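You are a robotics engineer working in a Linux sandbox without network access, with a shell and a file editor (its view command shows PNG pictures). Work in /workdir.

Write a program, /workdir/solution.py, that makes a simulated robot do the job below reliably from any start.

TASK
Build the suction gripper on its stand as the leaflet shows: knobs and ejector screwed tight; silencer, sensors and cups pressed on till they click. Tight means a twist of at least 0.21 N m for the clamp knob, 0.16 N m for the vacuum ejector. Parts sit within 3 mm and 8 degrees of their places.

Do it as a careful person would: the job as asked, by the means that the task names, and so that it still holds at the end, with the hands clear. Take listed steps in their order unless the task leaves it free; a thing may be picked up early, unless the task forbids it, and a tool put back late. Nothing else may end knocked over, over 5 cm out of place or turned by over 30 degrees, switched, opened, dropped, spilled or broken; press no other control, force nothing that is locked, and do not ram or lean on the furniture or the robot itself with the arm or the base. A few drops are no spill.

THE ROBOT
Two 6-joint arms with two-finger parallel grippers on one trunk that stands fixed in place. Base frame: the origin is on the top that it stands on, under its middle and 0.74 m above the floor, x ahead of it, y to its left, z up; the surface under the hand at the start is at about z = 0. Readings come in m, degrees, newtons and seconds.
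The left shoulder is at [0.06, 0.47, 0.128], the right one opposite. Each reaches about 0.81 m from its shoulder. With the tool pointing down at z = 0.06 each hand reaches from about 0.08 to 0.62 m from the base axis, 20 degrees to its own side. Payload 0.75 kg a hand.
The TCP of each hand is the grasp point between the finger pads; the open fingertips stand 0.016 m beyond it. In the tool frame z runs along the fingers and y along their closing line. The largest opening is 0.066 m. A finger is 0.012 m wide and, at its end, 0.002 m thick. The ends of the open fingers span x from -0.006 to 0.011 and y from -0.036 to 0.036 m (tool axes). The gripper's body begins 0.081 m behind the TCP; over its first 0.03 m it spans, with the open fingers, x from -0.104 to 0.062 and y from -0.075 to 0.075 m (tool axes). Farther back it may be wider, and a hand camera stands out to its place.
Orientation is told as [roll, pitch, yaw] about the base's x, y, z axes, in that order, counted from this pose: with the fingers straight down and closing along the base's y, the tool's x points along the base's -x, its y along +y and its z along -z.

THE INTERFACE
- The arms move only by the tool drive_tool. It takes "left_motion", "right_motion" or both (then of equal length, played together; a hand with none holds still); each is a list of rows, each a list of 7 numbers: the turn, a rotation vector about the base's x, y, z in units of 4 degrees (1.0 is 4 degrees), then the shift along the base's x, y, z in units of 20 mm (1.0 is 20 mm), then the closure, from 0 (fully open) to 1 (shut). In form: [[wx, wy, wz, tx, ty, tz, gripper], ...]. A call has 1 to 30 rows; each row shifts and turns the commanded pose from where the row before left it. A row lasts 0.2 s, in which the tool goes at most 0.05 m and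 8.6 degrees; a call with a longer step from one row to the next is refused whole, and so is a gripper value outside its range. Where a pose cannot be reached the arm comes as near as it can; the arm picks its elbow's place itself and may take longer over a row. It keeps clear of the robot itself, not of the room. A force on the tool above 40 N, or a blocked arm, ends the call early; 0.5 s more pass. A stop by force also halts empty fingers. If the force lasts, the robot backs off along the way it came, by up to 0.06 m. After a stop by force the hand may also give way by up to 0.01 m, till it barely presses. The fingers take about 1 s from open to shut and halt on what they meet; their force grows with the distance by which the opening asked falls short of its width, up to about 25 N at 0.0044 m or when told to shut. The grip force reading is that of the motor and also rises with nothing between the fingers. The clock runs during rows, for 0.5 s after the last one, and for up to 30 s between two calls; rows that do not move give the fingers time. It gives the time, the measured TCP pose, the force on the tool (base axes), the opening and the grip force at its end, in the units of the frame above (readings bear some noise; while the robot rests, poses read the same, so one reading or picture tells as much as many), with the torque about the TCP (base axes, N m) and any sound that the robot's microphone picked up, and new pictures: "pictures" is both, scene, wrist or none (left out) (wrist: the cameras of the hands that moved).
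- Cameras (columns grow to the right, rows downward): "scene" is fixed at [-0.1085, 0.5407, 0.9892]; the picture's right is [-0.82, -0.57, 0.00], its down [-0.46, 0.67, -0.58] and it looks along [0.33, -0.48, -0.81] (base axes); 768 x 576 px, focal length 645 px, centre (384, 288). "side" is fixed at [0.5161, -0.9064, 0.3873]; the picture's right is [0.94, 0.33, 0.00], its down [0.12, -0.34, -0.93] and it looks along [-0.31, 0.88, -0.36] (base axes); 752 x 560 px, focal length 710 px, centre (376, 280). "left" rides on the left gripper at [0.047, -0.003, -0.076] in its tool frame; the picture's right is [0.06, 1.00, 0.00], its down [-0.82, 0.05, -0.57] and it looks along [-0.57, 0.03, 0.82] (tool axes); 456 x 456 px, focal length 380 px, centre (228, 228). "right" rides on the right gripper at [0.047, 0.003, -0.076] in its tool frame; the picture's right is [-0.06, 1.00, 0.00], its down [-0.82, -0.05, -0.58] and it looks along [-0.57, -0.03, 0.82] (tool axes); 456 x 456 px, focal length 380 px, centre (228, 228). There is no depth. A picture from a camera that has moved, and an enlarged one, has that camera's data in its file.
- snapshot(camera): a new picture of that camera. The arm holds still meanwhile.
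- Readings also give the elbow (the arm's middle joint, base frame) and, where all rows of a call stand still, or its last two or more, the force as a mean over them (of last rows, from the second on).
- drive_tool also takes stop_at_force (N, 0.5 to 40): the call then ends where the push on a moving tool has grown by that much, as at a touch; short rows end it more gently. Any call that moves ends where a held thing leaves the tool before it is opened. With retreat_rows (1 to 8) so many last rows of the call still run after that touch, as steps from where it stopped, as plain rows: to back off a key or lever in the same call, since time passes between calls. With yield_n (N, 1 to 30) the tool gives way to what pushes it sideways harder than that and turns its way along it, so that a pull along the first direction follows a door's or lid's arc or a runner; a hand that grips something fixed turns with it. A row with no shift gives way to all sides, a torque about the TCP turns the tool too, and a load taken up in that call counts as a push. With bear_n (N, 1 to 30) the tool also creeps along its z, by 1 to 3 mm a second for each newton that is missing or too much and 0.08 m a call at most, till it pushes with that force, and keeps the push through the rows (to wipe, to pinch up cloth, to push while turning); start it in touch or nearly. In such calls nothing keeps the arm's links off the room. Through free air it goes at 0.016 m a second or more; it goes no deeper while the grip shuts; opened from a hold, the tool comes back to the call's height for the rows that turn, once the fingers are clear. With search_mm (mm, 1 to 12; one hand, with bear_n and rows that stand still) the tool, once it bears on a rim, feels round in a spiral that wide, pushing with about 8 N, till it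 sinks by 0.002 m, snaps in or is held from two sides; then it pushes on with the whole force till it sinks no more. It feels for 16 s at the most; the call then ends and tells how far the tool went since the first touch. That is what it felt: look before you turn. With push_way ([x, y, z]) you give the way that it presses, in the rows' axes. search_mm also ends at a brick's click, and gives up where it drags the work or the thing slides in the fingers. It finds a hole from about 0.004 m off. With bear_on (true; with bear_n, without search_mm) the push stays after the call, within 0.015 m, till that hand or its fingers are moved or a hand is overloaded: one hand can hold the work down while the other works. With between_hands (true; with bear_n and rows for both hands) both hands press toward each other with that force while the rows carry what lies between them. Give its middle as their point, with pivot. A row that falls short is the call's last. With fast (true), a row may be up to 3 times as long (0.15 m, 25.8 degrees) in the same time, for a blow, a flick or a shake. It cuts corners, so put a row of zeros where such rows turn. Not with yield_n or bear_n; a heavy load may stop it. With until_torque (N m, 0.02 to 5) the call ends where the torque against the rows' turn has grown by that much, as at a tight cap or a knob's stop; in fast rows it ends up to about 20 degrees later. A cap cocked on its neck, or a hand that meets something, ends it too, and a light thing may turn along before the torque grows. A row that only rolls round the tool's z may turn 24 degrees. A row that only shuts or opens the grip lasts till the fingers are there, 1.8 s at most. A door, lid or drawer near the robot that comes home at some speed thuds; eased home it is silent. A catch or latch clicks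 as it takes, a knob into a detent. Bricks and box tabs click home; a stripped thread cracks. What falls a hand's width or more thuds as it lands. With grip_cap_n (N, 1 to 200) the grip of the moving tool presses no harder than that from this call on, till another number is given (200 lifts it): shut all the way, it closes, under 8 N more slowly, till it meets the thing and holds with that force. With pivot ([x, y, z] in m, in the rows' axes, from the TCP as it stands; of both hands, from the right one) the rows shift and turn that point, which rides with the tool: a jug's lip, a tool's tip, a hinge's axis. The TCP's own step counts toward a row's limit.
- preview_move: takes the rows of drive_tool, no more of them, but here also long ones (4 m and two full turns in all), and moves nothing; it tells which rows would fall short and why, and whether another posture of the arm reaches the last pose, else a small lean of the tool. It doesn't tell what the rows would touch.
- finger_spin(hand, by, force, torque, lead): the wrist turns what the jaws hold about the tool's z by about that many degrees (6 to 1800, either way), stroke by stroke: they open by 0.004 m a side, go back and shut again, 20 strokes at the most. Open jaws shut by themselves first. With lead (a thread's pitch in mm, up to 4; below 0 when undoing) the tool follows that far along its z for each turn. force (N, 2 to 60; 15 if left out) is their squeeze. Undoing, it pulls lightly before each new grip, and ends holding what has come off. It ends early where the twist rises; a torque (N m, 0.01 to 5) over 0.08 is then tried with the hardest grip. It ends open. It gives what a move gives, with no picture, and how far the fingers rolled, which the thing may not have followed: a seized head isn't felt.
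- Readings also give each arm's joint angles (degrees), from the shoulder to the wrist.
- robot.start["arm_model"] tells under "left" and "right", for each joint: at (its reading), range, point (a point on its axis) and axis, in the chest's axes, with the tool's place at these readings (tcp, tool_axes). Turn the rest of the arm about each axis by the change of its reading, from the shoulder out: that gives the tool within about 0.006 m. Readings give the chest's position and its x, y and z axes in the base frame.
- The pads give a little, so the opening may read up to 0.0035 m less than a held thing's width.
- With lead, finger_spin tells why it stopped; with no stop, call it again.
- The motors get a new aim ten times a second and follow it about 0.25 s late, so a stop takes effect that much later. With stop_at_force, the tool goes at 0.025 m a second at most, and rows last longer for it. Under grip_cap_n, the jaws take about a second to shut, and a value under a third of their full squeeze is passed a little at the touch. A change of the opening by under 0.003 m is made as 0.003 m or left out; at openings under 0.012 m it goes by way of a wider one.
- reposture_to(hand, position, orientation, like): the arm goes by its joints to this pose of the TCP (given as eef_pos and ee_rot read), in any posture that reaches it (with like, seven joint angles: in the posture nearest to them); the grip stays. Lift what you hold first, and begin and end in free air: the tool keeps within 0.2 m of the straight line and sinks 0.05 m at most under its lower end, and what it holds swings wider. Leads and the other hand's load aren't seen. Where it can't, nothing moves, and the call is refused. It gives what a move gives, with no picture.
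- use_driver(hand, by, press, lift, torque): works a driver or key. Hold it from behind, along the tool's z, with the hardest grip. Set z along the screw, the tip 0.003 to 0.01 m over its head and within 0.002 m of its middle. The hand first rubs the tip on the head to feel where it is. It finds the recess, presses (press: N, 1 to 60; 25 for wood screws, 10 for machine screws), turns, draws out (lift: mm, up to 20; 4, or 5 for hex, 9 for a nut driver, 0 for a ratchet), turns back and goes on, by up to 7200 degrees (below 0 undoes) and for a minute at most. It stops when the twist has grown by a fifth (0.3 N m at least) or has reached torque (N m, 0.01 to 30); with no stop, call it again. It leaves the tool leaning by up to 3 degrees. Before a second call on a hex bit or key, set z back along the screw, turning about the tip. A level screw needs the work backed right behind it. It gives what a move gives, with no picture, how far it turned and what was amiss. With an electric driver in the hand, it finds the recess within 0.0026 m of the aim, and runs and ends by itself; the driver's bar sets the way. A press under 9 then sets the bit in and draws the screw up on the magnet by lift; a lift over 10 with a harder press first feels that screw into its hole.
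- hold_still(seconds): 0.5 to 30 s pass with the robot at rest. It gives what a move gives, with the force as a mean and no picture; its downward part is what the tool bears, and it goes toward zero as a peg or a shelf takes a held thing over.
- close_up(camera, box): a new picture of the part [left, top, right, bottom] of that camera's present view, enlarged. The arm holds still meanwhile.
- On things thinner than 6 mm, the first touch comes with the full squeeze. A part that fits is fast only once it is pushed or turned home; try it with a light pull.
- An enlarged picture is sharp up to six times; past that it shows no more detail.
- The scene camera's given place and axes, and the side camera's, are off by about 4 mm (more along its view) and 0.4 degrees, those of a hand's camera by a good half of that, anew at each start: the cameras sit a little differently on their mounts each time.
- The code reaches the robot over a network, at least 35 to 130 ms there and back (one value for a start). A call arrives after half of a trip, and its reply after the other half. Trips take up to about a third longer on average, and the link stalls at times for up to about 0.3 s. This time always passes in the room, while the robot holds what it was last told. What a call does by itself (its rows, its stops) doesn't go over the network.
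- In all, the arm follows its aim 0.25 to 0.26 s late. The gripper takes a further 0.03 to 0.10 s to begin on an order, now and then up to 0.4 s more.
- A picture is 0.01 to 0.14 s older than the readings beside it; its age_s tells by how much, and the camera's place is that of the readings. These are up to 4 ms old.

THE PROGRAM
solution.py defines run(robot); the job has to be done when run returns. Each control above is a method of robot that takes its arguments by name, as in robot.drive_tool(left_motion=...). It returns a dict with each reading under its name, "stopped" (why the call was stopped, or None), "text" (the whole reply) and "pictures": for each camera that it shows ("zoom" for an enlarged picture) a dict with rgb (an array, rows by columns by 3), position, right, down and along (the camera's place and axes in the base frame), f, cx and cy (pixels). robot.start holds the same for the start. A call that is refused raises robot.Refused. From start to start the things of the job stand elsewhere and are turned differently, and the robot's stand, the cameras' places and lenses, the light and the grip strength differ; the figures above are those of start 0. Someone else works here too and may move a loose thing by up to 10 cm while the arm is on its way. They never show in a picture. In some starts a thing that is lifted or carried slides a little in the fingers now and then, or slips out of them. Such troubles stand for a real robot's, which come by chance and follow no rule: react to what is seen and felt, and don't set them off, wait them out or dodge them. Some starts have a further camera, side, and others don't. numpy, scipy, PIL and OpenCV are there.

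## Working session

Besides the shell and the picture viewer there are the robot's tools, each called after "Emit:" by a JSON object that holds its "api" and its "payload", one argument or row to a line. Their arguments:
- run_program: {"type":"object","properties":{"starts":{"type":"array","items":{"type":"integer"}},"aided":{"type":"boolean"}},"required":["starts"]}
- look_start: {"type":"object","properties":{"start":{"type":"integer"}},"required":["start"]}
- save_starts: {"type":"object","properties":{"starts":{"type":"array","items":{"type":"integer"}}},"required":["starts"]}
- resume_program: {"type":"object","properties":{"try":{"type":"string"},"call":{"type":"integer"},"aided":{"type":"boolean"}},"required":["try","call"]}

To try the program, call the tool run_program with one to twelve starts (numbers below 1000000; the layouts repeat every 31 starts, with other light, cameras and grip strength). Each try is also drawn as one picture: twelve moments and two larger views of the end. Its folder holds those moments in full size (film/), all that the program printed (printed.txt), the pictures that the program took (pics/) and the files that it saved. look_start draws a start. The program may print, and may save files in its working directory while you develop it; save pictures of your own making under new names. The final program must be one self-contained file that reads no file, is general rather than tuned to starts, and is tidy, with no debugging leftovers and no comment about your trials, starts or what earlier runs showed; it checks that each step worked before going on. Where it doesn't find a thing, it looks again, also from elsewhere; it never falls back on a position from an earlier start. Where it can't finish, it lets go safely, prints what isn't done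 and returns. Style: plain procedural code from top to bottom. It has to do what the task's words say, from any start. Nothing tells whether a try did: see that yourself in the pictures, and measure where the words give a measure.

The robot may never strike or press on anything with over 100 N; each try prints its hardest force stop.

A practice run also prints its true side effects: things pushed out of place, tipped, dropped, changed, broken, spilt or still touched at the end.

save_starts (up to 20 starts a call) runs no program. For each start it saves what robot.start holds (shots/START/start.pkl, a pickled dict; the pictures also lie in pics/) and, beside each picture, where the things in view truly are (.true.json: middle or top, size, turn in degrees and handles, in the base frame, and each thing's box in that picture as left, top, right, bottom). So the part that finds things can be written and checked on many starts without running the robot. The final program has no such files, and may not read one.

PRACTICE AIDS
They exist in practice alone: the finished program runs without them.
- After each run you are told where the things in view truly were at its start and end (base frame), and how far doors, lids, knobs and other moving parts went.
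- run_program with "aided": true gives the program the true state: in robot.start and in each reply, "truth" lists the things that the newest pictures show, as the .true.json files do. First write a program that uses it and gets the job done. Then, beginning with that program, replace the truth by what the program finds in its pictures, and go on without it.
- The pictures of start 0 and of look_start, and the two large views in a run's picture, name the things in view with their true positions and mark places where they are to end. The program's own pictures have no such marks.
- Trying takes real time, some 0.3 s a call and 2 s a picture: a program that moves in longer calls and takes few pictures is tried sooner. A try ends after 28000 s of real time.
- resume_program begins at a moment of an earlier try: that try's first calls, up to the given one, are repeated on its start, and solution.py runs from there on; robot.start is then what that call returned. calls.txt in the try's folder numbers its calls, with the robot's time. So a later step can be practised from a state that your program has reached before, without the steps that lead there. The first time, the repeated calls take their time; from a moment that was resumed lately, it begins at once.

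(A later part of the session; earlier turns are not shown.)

```bash
cd /workdir; cat src/h_look.py src/j_survey.py
```

```text
# ---------------------------------------------------------------- hand cameras and calibration

def camera_pose(picture):
    u, _, v = np.linalg.svd(np.c_[picture["right"], picture["down"], picture["along"]])
    return pose(picture["position"], u @ v)


def view_of(picture, T):
    tone, grain = tone_of(picture["rgb"])
    return {"T": T, "f": picture["f"], "c": np.array([picture["cx"], picture["cy"]]) - 0.5, "rgb": picture["rgb"],
            "tone": tone, "grain": grain, "free": np.ones(tone.shape[:2], np.uint8), "arms": dict(S["q"])}


def hand_view(side, picture, masked=True):
    """A hand camera's picture with the camera's true pose; the fingers are blanked out."""
    q = read_angles(side, camera_pose(picture) @ inv(S["told_mount"][side]))
    tool = forward(side, q + S["offsets"][side])
    view = view_of(picture, tool @ S["mount"][side])
    view.update(side=side, q=q, tool=tool)
    for s in PAIR if masked else ():
        corners = project(view, apply(tool, finger_corners(opening(side), s)))[0]
        hull = cv2.convexHull(np.clip(corners, -20000, 20000).round().astype(np.int32))
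        cv2.fillConvexPoly(view["free"], hull, 0)
        cv2.polylines(view["free"], [hull], True, 0, 3 + int(picture["f"] / 130))
    return view


def snap(side):
    return hand_view(side, call("snapshot", camera=side)["pictures"][side])


def zoom(view, points, margin=14):
    """An enlarged picture of some points, from where the hand stands."""
    px = project(view, points)[0]
    size = view["free"].shape[0]
    half = np.clip((px.max(0) - px.min(0)).max() / 2 + margin, 55, size / 2)
    u, v = np.clip((px.max(0) + px.min(0)) / 2, half, size - half)
    box = [int(u - half), int(v - half), int(u - half) + int(2 * half), int(v - half) + int(2 * half)]
    return hand_view(view["side"], call("close_up", camera=view["side"], box=box)["pictures"]["zoom"])


def halved(view):
    """The same view at half size."""
    rgb = cv2.resize(view["rgb"], None, fx=0.5, fy=0.5, interpolation=cv2.INTER_AREA)
    tone, grain = tone_of(rgb)
    kept = {key: view[key] for key in ("T", "arms", "side", "q", "tool")}
    return dict(kept, f=view["f"] / 2, c=(view["c"] - 0.5) / 2, rgb=rgb, tone=tone, grain=grain,
                free=view["free"][::2, ::2].copy())


def find_fingers(side, picture):
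    """Where the camera sits, by the outline of the open fingers."""
    view = view_of(picture, S["mount"][side])
    model = finger_edges(opening(side))
    guess = slide(view, model, pose(), 36)[0][1]
    T, agree, _, _ = fit([view], model, guess, belief([0, 0, 0.016], 4, 0.05), reaches=(6, 5, 4, 3, 2, 1.2, 1.2))
    if agree > 0.75:
        S["finger_marks"].append((side, apply(inv(view["T"]) @ T, [0.004, 0, 0.016])))


def calibrated(x):
    """The stand, the tray, the joint offsets and the camera mounts that a parameter vector stands for."""
    stand = pose((x[0], x[1], 0), rot_z(x[2]))
    out = {"stand": stand, "tray": stand @ pose((x[3], x[4], 0), rot_z(x[5])), "offsets": {}, "mount": {},
           "base": {}}
    for side, p in zip(SIDES, (x[6:23], x[23:40])):
        told = S["told_mount"][side]
        out["offsets"][side] = p[:6]
        out["mount"][side] = pose(told[:3, 3] + p[6:9], turn(p[9:12]) @ told[:3, :3])
        out["base"][side] = pose(SHOULDER[side] + p[12:15], turn([p[15], p[16], 0]))
    return out


def sighting_misfit(state, sighting):
    side, q, name, seen, root = sighting
    camera = state["base"][side] @ arm_pose(q + state["offsets"][side]) @ state["mount"][side]
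    error = inv(seen) @ inv(camera) @ state[name]
    return root @ np.r_[error[:3, 3], cv2.Rodrigues(error[:3, :3])[0][:, 0]]


def calibrate():
    """Solve for the joint offsets, the camera mounts and the fixtures' places from all sightings so far."""
    arm = np.r_[np.array([1.2, 0.4, 0.4, 3, 3, 3]) * DEG, [3 * MM] * 3, [0.25 * DEG] * 3, 4 * MM, 4 * MM, MM,
                [0.3 * DEG] * 2]
    doubt = np.r_[0.2, 0.2, 3 * DEG, 0.01, 0.01, 2 * DEG, arm, arm]
    usual = np.r_[0.3, 0, 0, 0.01, -0.3, np.zeros(35)]
    x = S["x"]
    for _ in range(3):
        states = [calibrated(x + 1e-6 * e) for e in np.vstack([np.zeros(40), np.eye(40)])]
        H, g = np.diag(doubt ** -2), (usual - x) / doubt ** 2
        terms = [(s[0], lambda state, s=s: sighting_misfit(state, s)) for s in S["sightings"]]
        terms += [(side, lambda state, side=side, mark=mark:
                   (apply(state["mount"][side], mark) - [0.004, 0, 0.016]) / np.array([0.3, 0.3, 0.8]) / MM)
                  for side, mark in S["finger_marks"]]
        for side, misfit in terms:
            r, J = misfit(states[0]), np.zeros((40, 6))
            for k in [*range(6), *(range(6, 23) if side == "left" else range(23, 40))]:
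                J[k, :len(r)] = (misfit(states[k + 1]) - r) / 1e-6
            weight = 1 / (1 + r @ r / 40) if len(S["sightings"]) > 4 else 1
            H += weight * J @ J.T
            g -= weight * J[:, :len(r)] @ r
        step = np.linalg.solve(H, g)
        x = x + step
        if abs(step).max() < 2e-4:
            break
    before = S["stand"]
    S.update(calibrated(x), x=x)
    for part in S["parts"]:
        part["T"] = S["stand"] @ inv(before) @ part["T"]
    update_hands()


def note_sighting(view, name, T, info):
    """Keep a fixture's pose as a camera saw it, with its weight in the fixture's own frame."""
    axes = np.kron(np.eye(2), T[:3, :3])
    arm = apply(inv(T), view["T"][:3, 3])
    lever = np.eye(6)
    lever[:3, 3:] = np.cross(np.eye(3), arm)
    noise = lever @ np.diag(np.r_[[0.25 * MM] * 3, [0.06 * DEG] * 3] ** 2) @ lever.T
    root = np.linalg.cholesky(np.linalg.inv(6 * axes.T @ np.linalg.inv(info) @ axes + noise)).T
    S["sightings"].append((view["side"], view["q"], name, inv(view["T"]) @ T, root))


def search_fixture(view, model, T, radius, yaws, scales=(0,)):
    """A fixture's pose in a picture whose camera pose is only roughly known."""
    tries = []
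    for yaw in yaws:
        for scale in scales:
            guess = shifted(T @ pose(R=rot_z(yaw * DEG)), scale * (T[:3, 3] - view["T"][:3, 3]))
            tries += slide(view, model, guess, radius, keep=2)
    tries.sort(key=lambda t: -t[0])
    fits = [fit([view], model, guess, belief(guess[:3, 3], 20, 6), reaches=(6, 5, 4, 3, 2, 1.2, 1.2))
            for _, guess in tries[:4]]
    return max(fits, key=lambda f: f[1]) if fits else (T, 0, 0, None)


def sight_fixtures(view):
    """Use a view for the calibration, if it shows the stand or the tray."""
    side = view["side"]
    known = sum(s[0] == side for s in S["sightings"])
    found = False
    for name, model in (("stand", STAND), ("tray", TRAY)):
        if len(seen_edges(view, model, S[name])[0]) < 130 or (name == "tray" and not known):
            continue
        if known >= 3:
            T, agree, count, info = search_fixture(view, model, S[name], 14, (0,))
        else:
            T, agree, count, info = search_fixture(view, model, S[name], 50 if known else 150, (-8, -4, 0, 4, 8),
                                                   (-0.06, 0, 0.06))
        if agree > 0.58 and count > 110:
            note_sighting(view, name, T, info)
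            found = True
    if found:
        calibrate()
        view["tool"] = forward(side, view["q"] + S["offsets"][side])
        view["T"] = view["tool"] @ S["mount"][side]
    return found


SWEET = unit(np.array([-0.33, 0, 1.0]))    # the line of sight just clear of the fingertips, in the tool's axes


def look_pose(side, point, distances, yaws, tilts, space):
    """The handiest tool pose that shows a point, or None."""
    here = S["q"][side] + S["offsets"][side]
    options = []
    for rank, far in enumerate(distances):
        for order, tilt in enumerate(tilts):
            for yaw in yaws:
                T = tool_pose((0, 0, 0), yaw, tilt)
                T[:3, 3] = point - T[:3, :3] @ (S["mount"][side][:3, 3] + far * SWEET)
                q = reach(side, T)
                if q is not None:
                    options.append((rank + 0.7 * order + abs(q - here).max() + 0.3 * abs(q[5]), T, q))
    for _, T, q in sorted(options, key=lambda o: o[0]):
        if path_gap(space, side, [q], OPEN) > 0.015:
            return T
    return None


ALL_ROUND = np.arange(-180, 180, 20) * DEG


def view_from(side, T):
    if not S["held"][side]:
        set_opening(side, OPEN)
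    return hand_view(side, travel(side, T, rest=1, pictures="wrist")["pictures"][side])


def look(side, point, distances=(0.17, 0.21, 0.26), yaws=ALL_ROUND, tilts=(0, 0.3, -0.3, 0.6)):
    """Go and take a picture of a point; None if the arm has no pose for that."""
    T = look_pose(side, np.asarray(point, float), distances, yaws, tilts, room())
    return None if T is None else view_from(side, T)


def begin(robot):
    start = robot.start
    S.update(robot=robot, reply=start, parts=[], built={}, sightings=[], finger_marks=[], balance={}, lens={}, busy=None,
             q={side: read_angles(side, read_pose(start, side)) for side in SIDES},
             told_mount={side: inv(read_pose(start, side)) @ camera_pose(start["pictures"][side]) for side in SIDES},
             lead={side: np.zeros(6) for side in SIDES}, closure=dict.fromkeys(SIDES, 0.0), held=dict.fromkeys(SIDES),
             x=np.r_[0.3, 0, 0, 0.01, -0.3, np.zeros(35)], leaflet=pose((0.6, 0, 0)))
    S.update(calibrated(S["x"]), aim=dict(S["q"]))
    update_hands()
    for side in SIDES:
        find_fingers(side, start["pictures"][side])
    calibrate()


def level_search(view, model, centre, radius):
    """The pose of a fixture that stands on the table, from a fixed camera."""
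    tries = []
    for yaw in range(-12, 13, 4):
        tries += slide(view, model, pose((*centre, 0), rot_z(yaw * DEG)), radius, keep=2)
    tries.sort(key=lambda t: -t[0])
    fits = []
    for _, T in tries[:5]:
        p = on_level(view, project(view, T[:3, 3])[0], 0)[0]
        fits.append(fit([view], model, pose(p, T[:3, :3]), belief(p, (20, 20, 2), (0.3, 0.3, 6)),
                        reaches=(6, 5, 4, 3, 2, 1.2, 1.2)))
    return max(fits, key=lambda f: f[1]) if fits else (None, 0)


def scene_view():
    picture = call("snapshot", camera="scene")["pictures"]["scene"]
    return view_of(picture, camera_pose(picture))


def find_fixtures():
    view = scene_view()
    T, agree = level_search(view, STAND, (0.29, 0.03), 0.16 * view["f"] / np.linalg.norm(view["T"][:3, 3] - [0.3, 0, 0]))[:2]
    if agree > 0.5:
        S["x"][:3] = T[0, 3], T[1, 3], rotvec(T)[2]
        S.update(calibrated(S["x"]))
    T, agree = level_search(view, LEAFLET, S["stand"][:2, 3] + [0.2, 0], 80)[:2]
    S["leaflet"] = T if agree > 0.5 else shifted(S["stand"], [0.17, 0, 0])

# ---------------------------------------------------------------- looking round

CELLS = np.array([(x, y, 0.02) for x in np.arange(-0.07, 0.63, 0.025) for y in np.arange(-0.6, 0.63, 0.025)])


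def cells_shown(view, usable):
    """Which cells of the bench a camera shows from near enough and steeply enough."""
    way = CELLS - view["T"][:3, 3]
    far = np.linalg.norm(way, axis=1)
    return in_sight(dict(free=usable), project(view, CELLS)[0], 24) & (far < 0.44) & (-way[:, 2] > 0.6 * far)


def take_in(view):
    """Use a hand camera's view for the calibration, the list of parts and the record of what has been seen."""
    sight_fixtures(view)
    if sum(s[0] == view["side"] for s in S["sightings"]) >= 3:
        detect(view)
        shown = cells_shown(view, cv2.erode(view["bench"].astype(np.uint8), np.ones((25, 25), np.uint8)))
        shown[shown] = ~hidden(STAND, apply(inv(S["stand"]), view["T"][:3, 3]), apply(inv(S["stand"]), CELLS[shown]))
        S["unseen"][shown] = 0


def calibrate_arm(side):
    """Look at the stand from several sides until the arm's true pose is known."""
    toward = np.arctan2(*(S["stand"][:3, 3] - SHOULDER[side])[1::-1])
    out = 1 if side == "left" else -1
    for turned, tilt, far in ((0, 0, 0.28), (60, -0.3, 0.24), (120, 0.2, 0.22), (40, 0.5, 0.2), (-20, 0.5, 0.2),
                              (-70, 0.2, 0.22), (-110, -0.3, 0.24), (-40, -0.3, 0.2)):
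        yaws = toward + (turned * out + np.array([0, 15, -15, 30, -30])) * DEG
        view = look(side, apply(S["stand"], [0, 0.03 * out, 0.02]), (far, far + 0.04, far - 0.03), yaws,
                    (tilt, tilt + 0.2, tilt - 0.2))
        if view:
            S["lens"][side] = {"f": view["f"], "c": view["c"], "free": cv2.erode(view["free"], np.ones((31, 31), np.uint8))}
            find_fingers(side, dict(view, cx=view["c"][0] + 0.5, cy=view["c"][1] + 0.5))
            take_in(view)
    if sum(s[0] == side for s in S["sightings"]) < 3:
        raise RuntimeError("the %s hand's camera does not find the stand" % side)


def vantage_points(side, far):
    """Tool poses that look down on the bench, each with its joint angles and the cells that it shows."""
    out = []
    for x in np.arange(0.02, 0.6, 0.11):
        for y in np.arange(-0.55, 0.6, 0.11):
            for yaw in np.arange(0, 360, 45) * DEG:
                for tilt in (-0.5, -0.2):
                    T = tool_pose((0, 0, 0), yaw, tilt)
                    camera = T @ S["mount"][side]
                    T[:3, 3] = np.array([x, y, 0]) - far * camera[:3, 2] - camera[:3, 3]
                    q = reach(side, T, 8 * DEG)
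                    if q is not None:
                        lens = dict(S["lens"][side], T=T @ S["mount"][side])
                        out.append((side, T, q, cells_shown(lens, lens["free"])))
    return out


def search(sides, done, far=0.34):
    """Look over the cells not yet seen, the most telling view first, until done() or nothing is left."""
    points = [point for side in sides for point in vantage_points(side, far)]
    while points and not done():
        gains = [S["unseen"] @ shown / (1 + abs(q - S["q"][side]).max() + 2 * (side != S["busy"]))
                 for side, _, q, shown in points]
        side, T, q, shown = points.pop(int(np.argmax(gains)))
        if max(gains) < 0.8:
            return
        if path_gap(room(), side, [q], OPEN) > 0.02:
            S["unseen"][shown] *= 0.25
            take_in(view_from(side, T))


def all_found():
    return all(sum(p["kind"] == kind and p["merit"] > 0.55 for p in S["parts"]) >= K["count"]
               for kind, K in KINDS.items())


def first_look():
    """Find the fixtures, calibrate both arms on the stand and list the parts."""
    for side in SIDES:
        park(side)
    find_fixtures()
    space = solids(furniture())
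    S["open_cells"] = np.array([distance(space, cell[None]) > 0.008 for cell in CELLS], float)
    for side, half in (("right", CELLS[:, 1] < 0), ("left", CELLS[:, 1] >= 0)):
        S["unseen"] = S["open_cells"] * half
        calibrate_arm(side)
        search([side], all_found)
```

```bash
cd /workdir; cat src/i_find.py
```

```text
# ---------------------------------------------------------------- finding the parts

TABLE_TONE = np.array([0.53, 0.51, 0.44], np.float32)
BENCH_LOW, BENCH_HIGH = np.array([-0.12, -0.64]), np.array([0.66, 0.66])


def cover(view, things, colours=None, grow=0.0):
    """The pixels that some placed shapes fill, or their pieces of certain colours."""
    mask = np.zeros(view["free"].shape, np.uint8)
    for model, T in things:
        px, depth = project(view, apply(T, model["hulls"].reshape(-1, 3)))
        for corners, far, paint in zip(px.reshape(-1, 32, 2), depth.reshape(-1, 32), model["colour"]):
            if far.max() > 0.03 and (colours is None or paint in colours):
                hull = cv2.convexHull(np.clip(corners, -20000, 20000).round().astype(np.int32))
                cv2.fillConvexPoly(mask, hull, 1)
                cv2.polylines(mask, [hull], True, 1, 1 + 2 * int(min(grow * view["f"] / far.mean(), 50)))
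    return mask > 0


def arm_shapes(view):
    """Rough shapes of the arms, without the forearm and hand that carry the camera."""
    things = []
    for side, q in view["arms"].items():
        elbow, wrist = apply(S["base"][side], arm_points(q + S["offsets"][side]))
        links = [(SHOULDER[side], elbow, 55), (elbow, wrist, 50), (wrist, forward(side, q)[:3, 3], 110)]
        for a, b, radius in links[:1] if side == view.get("side") else links:
            R = turn(unit(np.cross(EZ, b - a)) * angle(EZ, b - a))
            things.append((shape(rod("robot", -30, np.linalg.norm(b - a) / MM + 30, radius)), pose(a, R)))
    return things


def survey_maps(view):
    """Add to a view where it shows the bench, how far that is, and which pixels have which part's colour."""
    if "paints" in view:
        return
    h, w = view["free"].shape
    v, u = np.mgrid[1.5:h:4, 1.5:w:4]
    ground = on_level(view, np.c_[u.ravel(), v.ravel()], 0.01)
    on_bench = ((ground[:, :2] > BENCH_LOW) & (ground[:, :2] < BENCH_HIGH)).all(1).reshape(u.shape)
    view["far"] = cv2.resize(np.minimum(project(view, ground)[1], 2).reshape(u.shape).astype(np.float32), (w, h))
    view["bench"] = (cv2.resize(on_bench.astype(np.uint8), (w, h)) > 0) & (view["free"] > 0) & ~cover(
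        view, furniture() + arm_shapes(view), grow=0.004)
    rgb = cv2.GaussianBlur(view["rgb"].astype(np.float32) / 255, (0, 0), 0.8)
    bare = (view["bench"] & ~cover(view, fixtures(), grow=0.02))[::4, ::4]
    camera = view.get("side", "scene")
    if bare.mean() > 0.2 and view["far"][::4, ::4][bare].mean() * w / view["f"] > 0.2:
        S["balance"][camera] = TABLE_TONE / np.median(rgb[::4, ::4][bare], axis=0)
    rgb *= S["balance"].get(camera, np.ones(3, np.float32))
    hue, sat, val = cv2.split(cv2.cvtColor(rgb, cv2.COLOR_RGB2HSV))
    view["paints"] = {
        "green": (hue > 110) & (hue < 175) & (sat > 0.35) & (val > 0.08),
        "blue": (hue > 195) & (hue < 230) & (sat > 0.42) & (val > 0.15),
        "red": ((hue < 14) | (hue > 345)) & (sat > 0.45) & (val > 0.12),
        "orange": (hue >= 14) & (hue < 34) & (sat > 0.62) & (val > 0.2),
        "yellow": (hue > 39) & (hue < 64) & (sat > 0.55) & (val > 0.12),
        "brass": (hue > 27) & (hue < 58) & (sat > 0.48),
        "white": (rgb.min(2) > 0.56) & (sat < 0.3),
        "black": (val < 0.36) & ((sat < 0.3) | (val < 0.12))}


def in_the_way(views, model, T, but=()):
    """The shapes that may hide some of a placed shape."""
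    things = fixtures() + [placed_shape(p) for p in S["parts"] if all(p is not b for b in but)]
    centres = np.array([apply(place, other["middle"]) for other, place in things])
    room_for = np.array([other["radius"] for other, _ in things]) + model["radius"]
    near = np.zeros(len(things), bool)
    for view in views:
        eye, way = view["T"][:3, 3], apply(T, model["middle"]) - view["T"][:3, 3]
        along = np.clip((centres - eye) @ way / (way @ way), 0, 1)
        near |= np.linalg.norm(centres - eye - along[:, None] * way, axis=1) < room_for
    return [thing for thing, close in zip(things, near) if close]


def showing(view, kind, T, others, colour=None):
    """What share of a part's coloured faces a view should show, and what share of that has their colour."""
    colour = colour or KINDS[kind]["colour"]
    P = KINDS[kind]["spots"][colour]
    P = apply(T, P[~hidden(KINDS[kind]["bulk"], apply(inv(T), view["T"][:3, 3]), P)])
    px = project(view, P)[0]
    seen = in_sight(view, px)
    u, v = px[seen].round().astype(int).T
    seen[seen] = view["bench"][v, u]
    for other, place in others:
        back = inv(place)
        seen[seen] = ~hidden(other, apply(back, view["T"][:3, 3]), apply(back, P[seen]))
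    if not seen.any():
        return 0.0, 0.0
    u, v = px[seen].round().astype(int).T
    return seen.mean(), view["paints"][colour][v, u].mean()


def standing_out(view, kind, T):
    """What share of the pixels just round a part has another colour."""
    body = [(KINDS[kind]["bulk"], T)]
    rim = cover(view, body, grow=0.007) & ~cover(view, body, grow=0.003) & (view["free"] > 0)
    return 1 - view["paints"][KINDS[kind]["colour"]][rim].mean() if rim.any() else 0.0


def lying_belief(kind, T, shift=5.0, lean=1.0):
    """How a part that lies on something may differ from a pose: it can shift and turn, but hardly rise."""
    return belief(apply(T, KINDS[kind]["model"]["middle"]), (shift, shift, 0.8 * lean), (lean, lean, 12))


def guesses(view, kind, px, blob):
    """Poses at which a part could give a patch of its colour."""
    K = KINDS[kind]
    if K["spins"]:
        v, u = np.nonzero(blob)
        flat = on_level(view, np.c_[u, v][::3], 0.016)
        way = np.linalg.svd(flat - flat.mean(0), full_matrices=False)[2][0]
        along = (flat - flat.mean(0)) @ way
        half = abs(K["skin"]).max()
        shifts = {round(s / 0.01) * 0.01 for s in (along.min() + half, along.max() - half)}
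        return [resting(kind, flat.mean(0) + s * way, np.arctan2(way[1], way[0]) + K["spins"][0] + d * DEG, 0)
                for s in shifts for d in (-4, 0, 4)]
    out = []
    for tilt in K["rests"]:
        level = abs(np.sin(tilt)) < 0.1
        for yaw in np.arange(0, 60, 15 if kind == "knob" else 60) if level else np.arange(0, 360, 20):
            T = resting(kind, on_level(view, px, 0.02)[0], yaw * DEG, tilt)
            for _ in range(2):
                spot = apply(T, K["spots"][K["colour"]].mean(0))
                T = resting(kind, apply(T, K["model"]["middle"]) + on_level(view, px, spot[2])[0] - spot, yaw * DEG, tilt)
            out.append(T)
    return out


def judge(view, kind, T, others, lean=1.0):
    """Fit a part to a view. Gives a part, with a merit (0 to 1) for how well the picture bears it out."""
    model = KINDS[kind]["model"]
    T, agree, count, _ = fit([view], model, T, lying_belief(kind, T, lean=lean), others)
    share, colour = showing(view, kind, T, others)
    colour = min(1.0, 1.6 * colour) * min(1.0, 1.15 * standing_out(view, kind, T))
    if kind in ("ejector", "sensor", "knob"):
        shown, brass = showing(view, kind, T, others, "brass")
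        colour *= 1 - 0.5 * min(1.0, 3 * shown) * max(0.0, 1 - 1.6 * brass)
    by_colour = 0 if KINDS[kind]["colour"] in ("white", "black") else 0.3
    merit = (by_colour + (1 - by_colour) * agree) * colour * min(1.0, 1.5 * share) * min(1.0, count / 20)
    return {"kind": kind, "T": T, "merit": merit, "evidence": (agree - 0.3) * count * colour,
            "grain": np.linalg.norm(T[:3, 3] - view["T"][:3, 3]) / view["f"] / max(share, 0.1), "seated": False}


def identify(view, kind, poses, but=(), tries=3):
    """The best fit from among some guesses."""
    model = KINDS[kind]["model"]
    others = in_the_way([view], model, poses[0], but)
    slid = []
    for guess in poses:
        radius = 0.006 * view["f"] / np.linalg.norm(guess[:3, 3] - view["T"][:3, 3])
        for score, T in slide(view, model, guess, radius):
            centre = apply(T, model["middle"])
            level = on_level(view, project(view, centre)[0], apply(guess, model["middle"])[2])[0]
            slid.append((score, round(tilt_of(T), 1), shifted(T, level - centre)))
    slid.sort(key=lambda s: -s[0])
    firsts = {tilt: k for k, (_, tilt, _) in reversed(list(enumerate(slid)))}
    chosen = [T for k, (score, _, T) in enumerate(slid) if k < tries or (k in firsts.values() and score > 0.6 * slid[0][0])]
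    return max((judge(view, kind, T, others) for T in chosen), key=lambda p: p["evidence"], default=None)


def loose(kind=None):
    return [p for p in others_than() if not p["seated"] and kind in (None, p["kind"])]


def forget(part):
    S["parts"] = [p for p in S["parts"] if p is not part]


def lose(part):
    """Forget a part that is not where it was thought to be, and mark the bench round there for a new look."""
    forget(part)
    far = np.linalg.norm((CELLS - middle(part))[:, :2], axis=1)
    S["unseen"] = np.maximum(S["unseen"], S["open_cells"] * 6 * np.exp(-(far / 0.11) ** 2))


def overlap(a, b):
    space = solids([placed_shape(a)])
    return distance(space, np.vstack([apply(b["T"], KINDS[b["kind"]]["skin"]), middle(b)])) < -0.004


def review(view):
    """Improve the loose parts' poses by a closer view, and forget those that are no longer there."""
    for part in loose():
        kind, far = part["kind"], np.linalg.norm(middle(part) - view["T"][:3, 3])
        others = in_the_way([view], KINDS[kind]["model"], part["T"], [part])
        share, colour = showing(view, kind, part["T"], others)
        if share < 0.6 or far / view["f"] > 0.0013:
            continue
        if colour < 0.2 and part["merit"] < 0.5 or colour < 0.05:
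            forget(part)
        elif far / view["f"] / share < 0.8 * part["grain"] or colour < 0.5:
            again = identify(view, kind, [part["T"]], [part])
            if again and again["merit"] > max(0.45, 0.8 * part["merit"]):
                part.update(again)
            elif far / view["f"] / share < 1.3 * part["grain"]:
                forget(part)


def detect(view):
    """Bring the list of parts up to date with a view."""
    survey_maps(view)
    review(view)
    for kind in ("cross arm", "cup", "ejector", "sensor", "spring", "spine", "silencer", "knob"):
        K = KINDS[kind]
        known = cover(view, [placed_shape(p) for p in S["parts"]], grow=0.003)
        known |= cover(view, fixtures(), (K["colour"], "steel"), 0.003)
        mask = (view["paints"][K["colour"]] & view["bench"] & ~known & (view["far"] < 0.0014 * view["f"]))
        mask = cv2.morphologyEx(mask.astype(np.uint8), cv2.MORPH_CLOSE, np.ones((3, 3), np.uint8))
        for _ in range(K["count"] + 3):
            if sum(p["kind"] == kind and p["merit"] > 0.6 for p in S["parts"]) >= K["count"]:
                break
            thick = cv2.distanceTransform(mask, cv2.DIST_L2, 3) * view["far"] / view["f"]
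            v, u = np.unravel_index(thick.argmax(), thick.shape)
            if thick[v, u] < 0.2 * K["width"]:
                break
            labels = cv2.connectedComponents(mask)[1]
            blob = np.zeros_like(mask)
            cv2.circle(blob, (int(u), int(v)), int(K["model"]["radius"] * 1.2 * view["f"] / view["far"][v, u]), 1, -1)
            blob = (labels == labels[v, u]) & ((blob > 0) | bool(K["spins"]))
            part = identify(view, kind, guesses(view, kind, np.mean(np.nonzero(blob), axis=1)[::-1], blob))
            mask[blob] = 0
            if part and part["merit"] > 0.4:
                rivals = [p for p in S["parts"] if overlap(p, part) or overlap(part, p)]
                if all(any(p is q for q in loose()) and p["merit"] < part["merit"] for p in rivals):
                    for rival in rivals:
                        forget(rival)
                    S["parts"].append(part)
                    mask[cover(view, [placed_shape(part)], grow=0.003)] = 0
```

```bash
cd /workdir; cat src/k_plan.py src/l_pick.py src/m_seat.py
```

```text
# ---------------------------------------------------------------- choosing grasps

# The leaflet's steps: the kind of part, the step that carries it (None: the stand) and its place there (mm).
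STEPS = ([("spine", None, (0, 0, 36))]
         + [("cross arm", 0, (0, 85 * s, 20)) for s in PAIR] + [("knob", 0, (0, 85 * s, 32)) for s in PAIR]
         + [("ejector", 0, (0, 0, 20)), ("silencer", 5, (0, 0, 30))] + [("sensor", 0, (0, 44 * s, 9)) for s in PAIR]
         + [(kind, arm, (58 * s, 0, z)) for kind, z in (("spring", 16), ("cup", 43)) for arm in (1, 2) for s in PAIR])
SCREWED = ("knob", "ejector")
SPOTS = np.array([(x, y, 0) for x in np.arange(0.07, 0.52, 0.02) for y in np.arange(-0.46, 0.47, 0.02)])
RELAY = 3.0    # the cost of setting a part down and taking it again, against that of an awkward grasp


def seat_pose(step):
    _, carrier, place = STEPS[step]
    under = S["stand"] if carrier is None else S["built"][carrier]["T"] if carrier in S["built"] else seat_pose(carrier)
    return under @ pose(np.array(place) * MM)


def still_to_come():
    return [{"kind": STEPS[step][0], "T": seat_pose(step)} for step in range(len(STEPS)) if step not in S["built"]]


def hold_pose(kind, hold, spin=0.0):
    """A part's pose in the tool's frame."""
    lean, height, depth = hold
    across = 0 if kind in SCREWED and lean == 0 else 3.8 * MM
    return pose((across, 0, 0.016 - depth), rot_y(np.pi - lean) @ rot_z(spin)) @ pose((0, 0, -height))


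def levelled(kind, T):
    """The same pose of a round part, turned about its axis till its y is level."""
    if KINDS[kind]["spins"] or tilt_of(T) < 0.2 or tilt_of(T) > np.pi - 0.2:
        return T
    return pose(T[:3, 3], rot_z(np.arctan2(T[1, 2], T[0, 2])) @ rot_y(tilt_of(T)))


def spins_of(kind, T, step=15):
    if KINDS[kind]["spins"]:
        return KINDS[kind]["spins"]
    return np.arange(0, 360, step) * DEG if abs(T[2, 2]) > 0.98 else (0, np.pi)


def lowest(kind, T):
    return apply(T, KINDS[kind]["skin"])[:, 2].min()


def backed(T, far):
    return shifted(T, -far * T[:3, 2])


def hand_cost(space, side, T, widths, floor, rise=0.03):
    """How awkward it is to have the hand at a pose and to get there, and the best opening; None if it can't be."""
    q = reach(side, T)
    if q is None or reach(side, shifted(T, rise * EZ)) is None or reach(side, backed(T, 0.05)) is None:
        return None
    if apply(T, finger_points(widths[0]))[:, 2].min() < floor + 0.4 * MM:
        return None
    body = min(body_gap(space, side, T, q), body_gap(space, side, backed(T, 0.05), q))
    if body < 0.004:
        return None
    gaps = []
    for width in widths:
        points = np.vstack([apply(backed(T, back), finger_points(width)) for back in (0, 0.018)])
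        points[:, 2] = np.maximum(points[:, 2], floor + 0.009)
        gaps.append(min(distance(space, points), 0.007))
    if max(gaps) < 0.3 * MM:
        return None
    strain = max(0, 42 * DEG - q[2]) * 3 + max(0, 35 * DEG - q[4]) * 3 + 0.1 * abs(q[5]) + 0.1 * abs(q[3])
    return 0.002 / max(gaps) + 0.008 / body + strain, widths[int(np.argmax(gaps))]


def best_pick(space, side, kind, T, hold, near=None):
    """The handiest way to take a lying part by a hold: cost, its pose in the hand and the opening. None if there is none."""
    T = levelled(kind, T)
    floor = lowest(kind, T)
    options = []
    for spin in spins_of(kind, T, 60 if kind == "knob" else 15):
        in_hand = hold_pose(kind, hold, spin)
        found = hand_cost(space, side, T @ inv(in_hand), KINDS[kind]["width"] + np.array([15, 10, 6]) * MM, floor)
        if found:
            apart = 0 if near is None else np.linalg.norm(rotvec(near @ in_hand @ inv(T)))
            options.append((found[0] + apart, in_hand, found[1]))
    return min(options, key=lambda o: o[0], default=None)


def best_put(space, side, kind, in_hand, targets, rise=0.03):
    """The handiest of some poses to bring a held part to: cost, that pose and the opening to let go with."""
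    options = []
    for T in targets:
        floor = lowest(kind, T)
        found = hand_cost(space, side, T @ inv(in_hand), KINDS[kind]["width"] + np.array([12, 7]) * MM, floor, rise)
        if found:
            options.append((found[0], T, found[1]))
    return min(options, key=lambda o: o[0], default=None)


def turned(kind, T):
    """All poses that leave a part the same as at T."""
    return [T @ pose(R=rot_z(a)) for a in ((0, np.pi) if KINDS[kind]["spins"] else np.arange(0, 360, 15) * DEG)]


def alike(kind, T, in_hand):
    """The poses like T in which a held part can be set down."""
    if abs(T[2, 2]) > 0.98:
        return turned(kind, T)
    closing = in_hand[1, :3]
    return [T @ pose(R=rot_z(a + np.arctan2(closing[0], closing[1]))) for a in (0, np.pi)]


def hold_cost(kind, hold):
    deepest = max(h[2] for h in KINDS[kind]["holds"] if h[:2] == hold[:2])
    return 1.5 * abs(hold[0]) + (0.8 if hold[2] < deepest else 0)


def first_spin(kind):
    return (KINDS[kind]["spins"] or (0,))[0]


def finishes(step):
    """The hands and holds that can bring a part to its seat, each with its cost."""
    kind = STEPS[step][0]
    space, out = room(), []
    for side in SIDES:
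        for hold in KINDS[kind]["holds"]:
            if abs(hold[0]) <= (0 if kind in SCREWED else 61 * DEG):
                put = best_put(space, side, kind, hold_pose(kind, hold, first_spin(kind)), turned(kind, seat_pose(step)),
                               KINDS[kind]["entry"] + 0.025)
                if put:
                    out.append((put[0] + hold_cost(kind, hold), side, hold))
    return sorted(out)


def any_grasp(kind):
    return sorted((hold_cost(kind, hold), side, hold) for side in SIDES for hold in KINDS[kind]["holds"]
                  if abs(hold[0]) <= 61 * DEG)


def best_way(space, kind, T, ends, bar=1e3):
    """The cheapest pick that suits one of some (cost, hand, hold): a plan, or None."""
    best = None
    for cost, side, hold in ends:
        if cost + 0.5 >= (best["cost"] if best else bar):
            break
        pick = best_pick(space, side, kind, T, hold)
        if pick and cost + pick[0] < (best["cost"] if best else bar):
            best = {"cost": cost + pick[0], "side": side, "hold": hold, "in_hand": pick[1], "width": pick[2]}
    return best


def lay_downs(kind, spot, tilt):
    if tilt == 0 and not KINDS[kind]["spins"]:
        return [resting(kind, spot, 0, 0)]
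    return [resting(kind, spot, yaw * DEG, tilt) for yaw in range(0, 180 if tilt == 0 else 360, 30)]


def free_spots(part, sides):
    """Clear places on the table that the given hands reach, the handiest first."""
    space = room(part, more=still_to_come())
    wanted = KINDS[part["kind"]]["width"] / 2 + 0.035
    out = []
    for spot in SPOTS:
        far = [np.linalg.norm((spot - SHOULDER[side])[:2]) for side in sides]
        if max(far) < 0.66 and min(far) > 0.24:
            gap = distance(space, spot[None] + 0.008 * EZ, far=wanted)
            if gap > wanted - 0.022:
                out.append((40 * (wanted - gap) + sum(12 * max(0, f - 0.5) for f in far)
                            + np.linalg.norm(spot - middle(part)) + np.linalg.norm(spot - S["stand"][:3, 3]), spot))
    return [spot for _, spot in sorted(out, key=lambda o: o[0])]


def best_relay(part, ends, bar=1e3):
    """The cheapest way to set a part down where one of some (cost, hand, hold) can take it: a plan, or None."""
    kind = part["kind"]
    here, clear, later = room(), room(part), room(part, more=still_to_come())
    picks = [(side, hold, best_pick(here, side, kind, part["T"], hold)) for side in SIDES for hold in KINDS[kind]["holds"]]
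    picks = sorted(((pick[0] + 0.4 * hold_cost(kind, hold), side, hold, pick) for side, hold, pick in picks if pick),
                   key=lambda p: p[0])
    best = None
    for tilt in ([0.0] if 0 in KINDS[kind]["rests"] else []) + ([np.pi / 2] if not KINDS[kind]["spins"] else []):
        for giver, taker in {(p[1], e[1]) for p in picks for e in ends}:
            tried, hits = [], 0
            for spot in free_spots(part, {giver, taker}):
                if hits >= 2 or len(tried) >= 14:
                    break
                if any(np.linalg.norm(spot - other) < 0.03 for other in tried):
                    continue
                tried.append(spot)
                for T in lay_downs(kind, spot, tilt):
                    limit = (best["cost"] if best else bar) - RELAY - picks[0][0] - 0.5 - tilt
                    if distance(later, apply(T, KINDS[kind]["skin"])) < 0.01:
                        continue
                    then = best_way(later, kind, T, [e for e in ends if e[1] == taker], limit)
                    for cost, side, hold, pick in picks if then else ():
                        put = side == giver and best_put(clear, side, kind, pick[1], alike(kind, T, pick[1]))
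                        if put:
                            hits += 1
                            cost += put[0] + then["cost"] + RELAY + tilt
                            if cost < (best["cost"] if best else bar):
                                best = {"cost": cost, "side": side, "hold": hold, "in_hand": pick[1], "width": pick[2],
                                        "spot": T}
                            break
    return best


def plan_for(step):
    """Which part to take for a step, how, and whether to set it down on the way: a plan, or None."""
    kind, ends, space = STEPS[step][0], finishes(step), room()
    parts = sorted(loose(kind), key=lambda p: -p["merit"])[:sum(
        STEPS[k][0] == kind and k not in S["built"] for k in range(len(STEPS)))]
    best = None
    for part in parts:
        plan = best_way(space, kind, part["T"], ends, best["cost"] if best else 1e3)
        best = dict(plan, part=part) if plan else best
    for goal in (ends, any_grasp(kind)):
        for part in parts:
            if not best or goal is ends and best["cost"] > RELAY + ends[0][0] + 1.7:
                plan = best_relay(part, goal, best["cost"] if best else 1e3)
                best = dict(plan, part=part) if plan else best
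    return best


def hemmed_in(part):
    """Whether a part lies where the growing gripper would cover it or keep the hands from it."""
    kind, later = part["kind"], still_to_come()
    if (abs(apply(inv(S["stand"]), middle(part))[:2]) > (0.14, 0.18)).any() or KINDS[kind]["spins"]:
        return False
    near = distance(solids([placed_shape(p) for p in later]), apply(part["T"], KINDS[kind]["skin"])) < 0.012
    return near or best_way(room(more=later), kind, part["T"], any_grasp(kind), 3.2 + tilt_of(part["T"])) is None


def plan_to_clear(part):
    plan = best_relay(part, any_grasp(part["kind"]))
    return plan and dict(plan, part=part)

# ---------------------------------------------------------------- picking up and setting down

HOVER = 0.065


def known(part):
    return any(p is part for p in S["parts"])


def examine(view, part):
    """Find out from an enlarged picture how a loose part lies. Gives the part, or None if it is not there."""
    kind, K = part["kind"], KINDS[part["kind"]]
    was = middle(part)
    detect(view)
    near = [p for p in loose(kind) if np.linalg.norm(middle(p) - was) < 0.03]
    if not near:
        return None
    part = min(near, key=lambda p: np.linalg.norm(middle(p) - was))
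    if K["spins"]:
        views, poses = [view], [part["T"]]
    else:
        views = [zoom(view, middle(part) + K["model"]["radius"] * np.vstack([np.eye(3), -np.eye(3)]))]
        views.insert(0, halved(views[0]))
        survey_maps(views[0])
        blob = views[0]["paints"][K["colour"]] & cover(views[0], [placed_shape(part)], grow=0.008)
        if blob.sum() < 30:
            return None
        poses = [part["T"]] + guesses(views[0], kind, np.mean(np.nonzero(blob), axis=1)[::-1], blob)
    best = identify(views[0], kind, poses, [part], tries=6)
    if not best or best["merit"] < 0.4:
        forget(part)
        return None
    others = in_the_way(views, K["model"], best["T"], [part])
    lean = 1.0 if K["spins"] else 3.0
    T, agree = fit(views, K["model"], best["T"], lying_belief(kind, best["T"], 3, lean), others, (5, 4, 3, 2, 1.5, 1.5))[:2]
    part.update(best, T=T)
    note('examine', kind, middle(part) * 1000, tilt_of(T) / DEG, 'merit', best["merit"], 'agree', agree, 'moved', (middle(part) - was) * 1000)
    return part


def feel(views, side):
    """Measure how the held part sits in the hand. Gives how well the pictures agree."""
    part, tool = S["held"][side], views[0]["tool"]
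    model, mean = KINDS[part["kind"]]["model"], tool @ part["in_hand"]
    centre = apply(tool, [0.004, 0, 0.01])
    prior = belief(centre, (2, 0.6, 1.5), (1.5, 5, 1.5), tool[:3, :3])
    starts = [mean] + [T for pitch in (-14, -7, 0, 7, 14) for _, T in slide(
        views[0], model, nudged(mean, centre, np.r_[0, 0, 0, pitch * DEG * tool[:3, 1]]), 24)]
    fits = [fit(views[:1], model, T, prior, mean=mean) for T in starts]
    T = max(fits, key=lambda f: f[1] + (0.04 if f is fits[0] else 0))[0]
    T, agree = fit(views, model, T, prior, reaches=(4, 3, 2, 1.5, 1.2), mean=mean)[:2]
    change = inv(tool) @ T @ inv(part["in_hand"])
    note('feel', part["kind"], 'agree', agree, 'shift', (apply(change, [0.004, 0, 0.01]) - [0.004, 0, 0.01]) * 1000, 'turn', rotvec(change) / DEG)
    if agree > 0.4:
        part["in_hand"] = inv(tool) @ T
        update_hands()
    return agree


def pick_up(plan):
    """Look at the plan's part from close by and take it. False if it has to be planned anew."""
    side, part = plan["side"], plan["part"]
    kind, model = part["kind"], KINDS[part["kind"]]["model"]
    grasp = levelled(kind, part["T"]) @ inv(plan["in_hand"])
    view = view_from(side, backed(grasp, HOVER if reach(side, backed(grasp, HOVER)) is not None else 0.05))
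    part = examine(view, part)
    pick = part and best_pick(room(), side, kind, part["T"], plan["hold"], near=grasp)
    if not pick:
        return False
    _, in_hand, width = pick
    part["T"] = levelled(kind, part["T"])
    before, grasp = grasp, part["T"] @ inv(in_hand)
    if np.linalg.norm(grasp[:3, 3] - before[:3, 3]) > 0.025 or np.linalg.norm(rotvec(grasp @ inv(before))) > 35 * DEG:
        return False
    set_opening(side, width)
    path = line(side, S["at"][side], backed(grasp, 0.045))
    path += line(side, backed(grasp, 0.045), backed(grasp, 0.022), 0.012)
    closer = hand_view(side, follow(side, path, rest=1, pictures="wrist")["pictures"][side])
    survey_maps(closer)
    others = in_the_way([closer], model, part["T"], [part])
    T, agree = fit([closer], model, part["T"], lying_belief(kind, part["T"], 2), others)[:2]
    note('closer', agree, (T[:3, 3] - part["T"][:3, 3]) * 1000, showing(closer, kind, T, others))
    if agree < 0.35 or showing(closer, kind, T, others)[1] < 0.15:
        straight(side, backed(grasp, 0.05))
        forget(part)
        return False
    part["T"] = T
    grasp = shifted(grasp, (T @ inv(in_hand))[:3, 3] + 0.01 * (T @ inv(in_hand))[:3, 2] - apply(grasp, [0, 0, 0.01]))
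    settle(side, backed(grasp, 0.018), 1.5 * MM, tries=2)
    straight(side, backed(grasp, 0.004), 0.007)
    straight(side, grasp, 0.004)
    settle(side, grasp, 0.7 * MM)
    note('grasp miss', miss(side, grasp) * 1000, S["reply"][side + "_force"])
    grip(side, 0)
    note('gripped', opening(side) * 1000, S["reply"][side + "_grasp_force"], miss(side, grasp) * 1000)
    off = (inv(S["at"][side]) @ grasp)[:3, 3] + 0.01 * (inv(S["at"][side]) @ grasp)[:3, 2] - [0, 0, 0.01]
    if abs(opening(side) + 0.001 - KINDS[kind]["width"]) > 0.005:
        let_go(side, width)
        forget(part)
        return False
    part["in_hand"] = shifted(in_hand, off * [1, 0, 1])
    S["held"][side] = part
    up = shifted(S["at"][side], 0.03 * EZ)
    reply = straight(side, up, 0.012, rest=1, pictures="wrist")
    feel([hand_view(side, reply["pictures"][side])], side)
    return True


def let_go(side, width, back=HOVER):
    """Open the fingers and draw the hand back. Gives the view from there."""
    grip(side, width)
    S["held"][side] = None
    here = S["at"][side]
    while reach(side, backed(here, back), 0) is None and back > 0.03:
        back -= 0.005
    path = line(side, here, backed(here, 0.025), 0.01) + line(side, backed(here, 0.025), backed(here, back))
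    return hand_view(side, follow(side, path, rest=1, pictures="wrist")["pictures"][side])


def set_down(side, spot):
    """Lay the held part on the table, as at the pose spot or turned about its axis."""
    part = S["held"][side]
    kind = part["kind"]
    put = best_put(room(), side, kind, part["in_hand"], alike(kind, spot, part["in_hand"]))
    if not put:
        raise RuntimeError("the %s cannot be set down" % kind)
    _, T, width = put
    reply = travel(side, shifted(T @ inv(part["in_hand"]), 0.03 * EZ), rest=1, pictures="wrist")
    feel([hand_view(side, reply["pictures"][side])], side)
    goal = T @ inv(part["in_hand"])
    straight(side, shifted(goal, 0.006 * EZ), 0.01)
    straight(side, shifted(goal, 0.001 * EZ), 0.004)
    straight(side, shifted(goal, -0.0015 * EZ), 0.003)
    note('down', miss(side, goal) * 1000, S["reply"][side + "_force"])
    view = let_go(side, width)
    part["T"] = T
    part["grain"] = 1.0
    detect(view)

# ---------------------------------------------------------------- building

def carrier_of(step):
    """The shape and the pose of what a step's part goes on."""
    carrier = STEPS[step][1]
    if carrier is None:
        return STAND, S["stand"]
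    return KINDS[S["built"][carrier]["kind"]]["model"], S["built"][carrier]["T"]


def sight_seat(view, side, step):
    """Measure the held part and its seat in the same pictures. Gives the seat's pose."""
    part, seat = S["held"][side], seat_pose(step)
    K = KINDS[part["kind"]]
    views = [view]
    if not K["spins"]:
        views.append(zoom(view, np.vstack([apply(part["T"], K["skin"]), apply(seat, K["skin"] * [1, 1, 0.4])])))
    feel(views, side)
    model, T = carrier_of(step)
    things = [thing for thing in in_the_way(views, model, T) if thing[1] is not T]
    found, agree, count, _ = fit(views, model, T, belief(seat[:3, 3], (1.2, 1.2, 0.5), (0.3, 0.3, 0.7)), things)
    out = found @ inv(T) @ seat if agree > 0.45 and count > 25 else seat
    note('seat', agree, count, (out[:3, 3] - seat[:3, 3]) * 1000, rotvec(out @ inv(seat)) / DEG)
    return out


def aligned(kind, seat, T):
    """The pose on a seat that is nearest to a part's pose."""
    local = inv(seat) @ T
    spin = np.arctan2(local[1, 0] - local[0, 1], local[0, 0] + local[1, 1])
    return seat @ pose(R=rot_z(np.round(spin / np.pi) * np.pi if KINDS[kind]["spins"] else spin))


def over_seat(side, seat, height):
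    """The tool's pose that holds its part so high over a seat."""
    part = S["held"][side]
    return shifted(aligned(part["kind"], seat, part["T"]), height * seat[:3, 2]) @ inv(part["in_hand"])


def off_seat(side, seat):
    return apply(inv(seat), S["held"][side]["T"][:3, 3])


def bring_over(side, step):
    """Carry the held part to just over its seat and line it up. Gives the seat's pose and the opening to let go with."""
    part = S["held"][side]
    kind, entry = part["kind"], KINDS[part["kind"]]["entry"]
    put = best_put(room(), side, kind, part["in_hand"], turned(kind, seat_pose(step)), entry + 0.025)
    if not put:
        return None
    reply = travel(side, shifted(put[1] @ inv(part["in_hand"]), (entry + 0.025) * EZ), rest=1, pictures="wrist")
    seat = sight_seat(hand_view(side, reply["pictures"][side]), side, step)
    straight(side, over_seat(side, seat, entry + 0.012), 0.006)
    note('at 12', off_seat(side, seat) * 1000)
    reply = straight(side, over_seat(side, seat, entry + 0.006), 0.003, rest=1, pictures="wrist")
    note('at 6', off_seat(side, seat) * 1000)
    seat = sight_seat(hand_view(side, reply["pictures"][side]), side, step)
    for height in (0.004, 0.0025, 0.0015, 0.001, 0.001, 0.001):
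        straight(side, over_seat(side, seat, entry + height), 0.003)
        off = off_seat(side, seat)
        note('at', height * 1000, off * 1000, tilt_of(inv(seat) @ part["T"]) / DEG)
        if np.hypot(*off[:2]) < 0.3 * MM and off[2] < entry + 0.002:
            break
    return seat, put[2]


def lower(side, seat, depth):
    """Slide the held part onto its seat, as far as it goes without force. Gives the height that is left."""
    part = S["held"][side]
    entry = KINDS[part["kind"]]["entry"]
    for height in (entry - 0.003, depth):
        straight(side, over_seat(side, seat, height), 0.003)
        note('lower', height * 1000, off_seat(side, seat) * 1000, S["reply"][side + "_force"])
    return off_seat(side, seat)[2]


def inspect(view, part, step):
    """Measure a built-in part. Gives its offset from its seat."""
    seat = aligned(part["kind"], seat_pose(step), part["T"])
    model = KINDS[part["kind"]]["model"]
    others = in_the_way([view], model, seat, [part])
    T, agree = fit([view], model, seat, belief(seat[:3, 3], (1, 1, 3), (1, 1, 4)), others)[:2]
    note('inspect', agree, apply(inv(seat), T[:3, 3]) * 1000, rotvec(inv(seat) @ T) / DEG)
    part["T"] = seat_pose(step) @ inv(seat) @ T if KINDS[part["kind"]]["spins"] else T
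```

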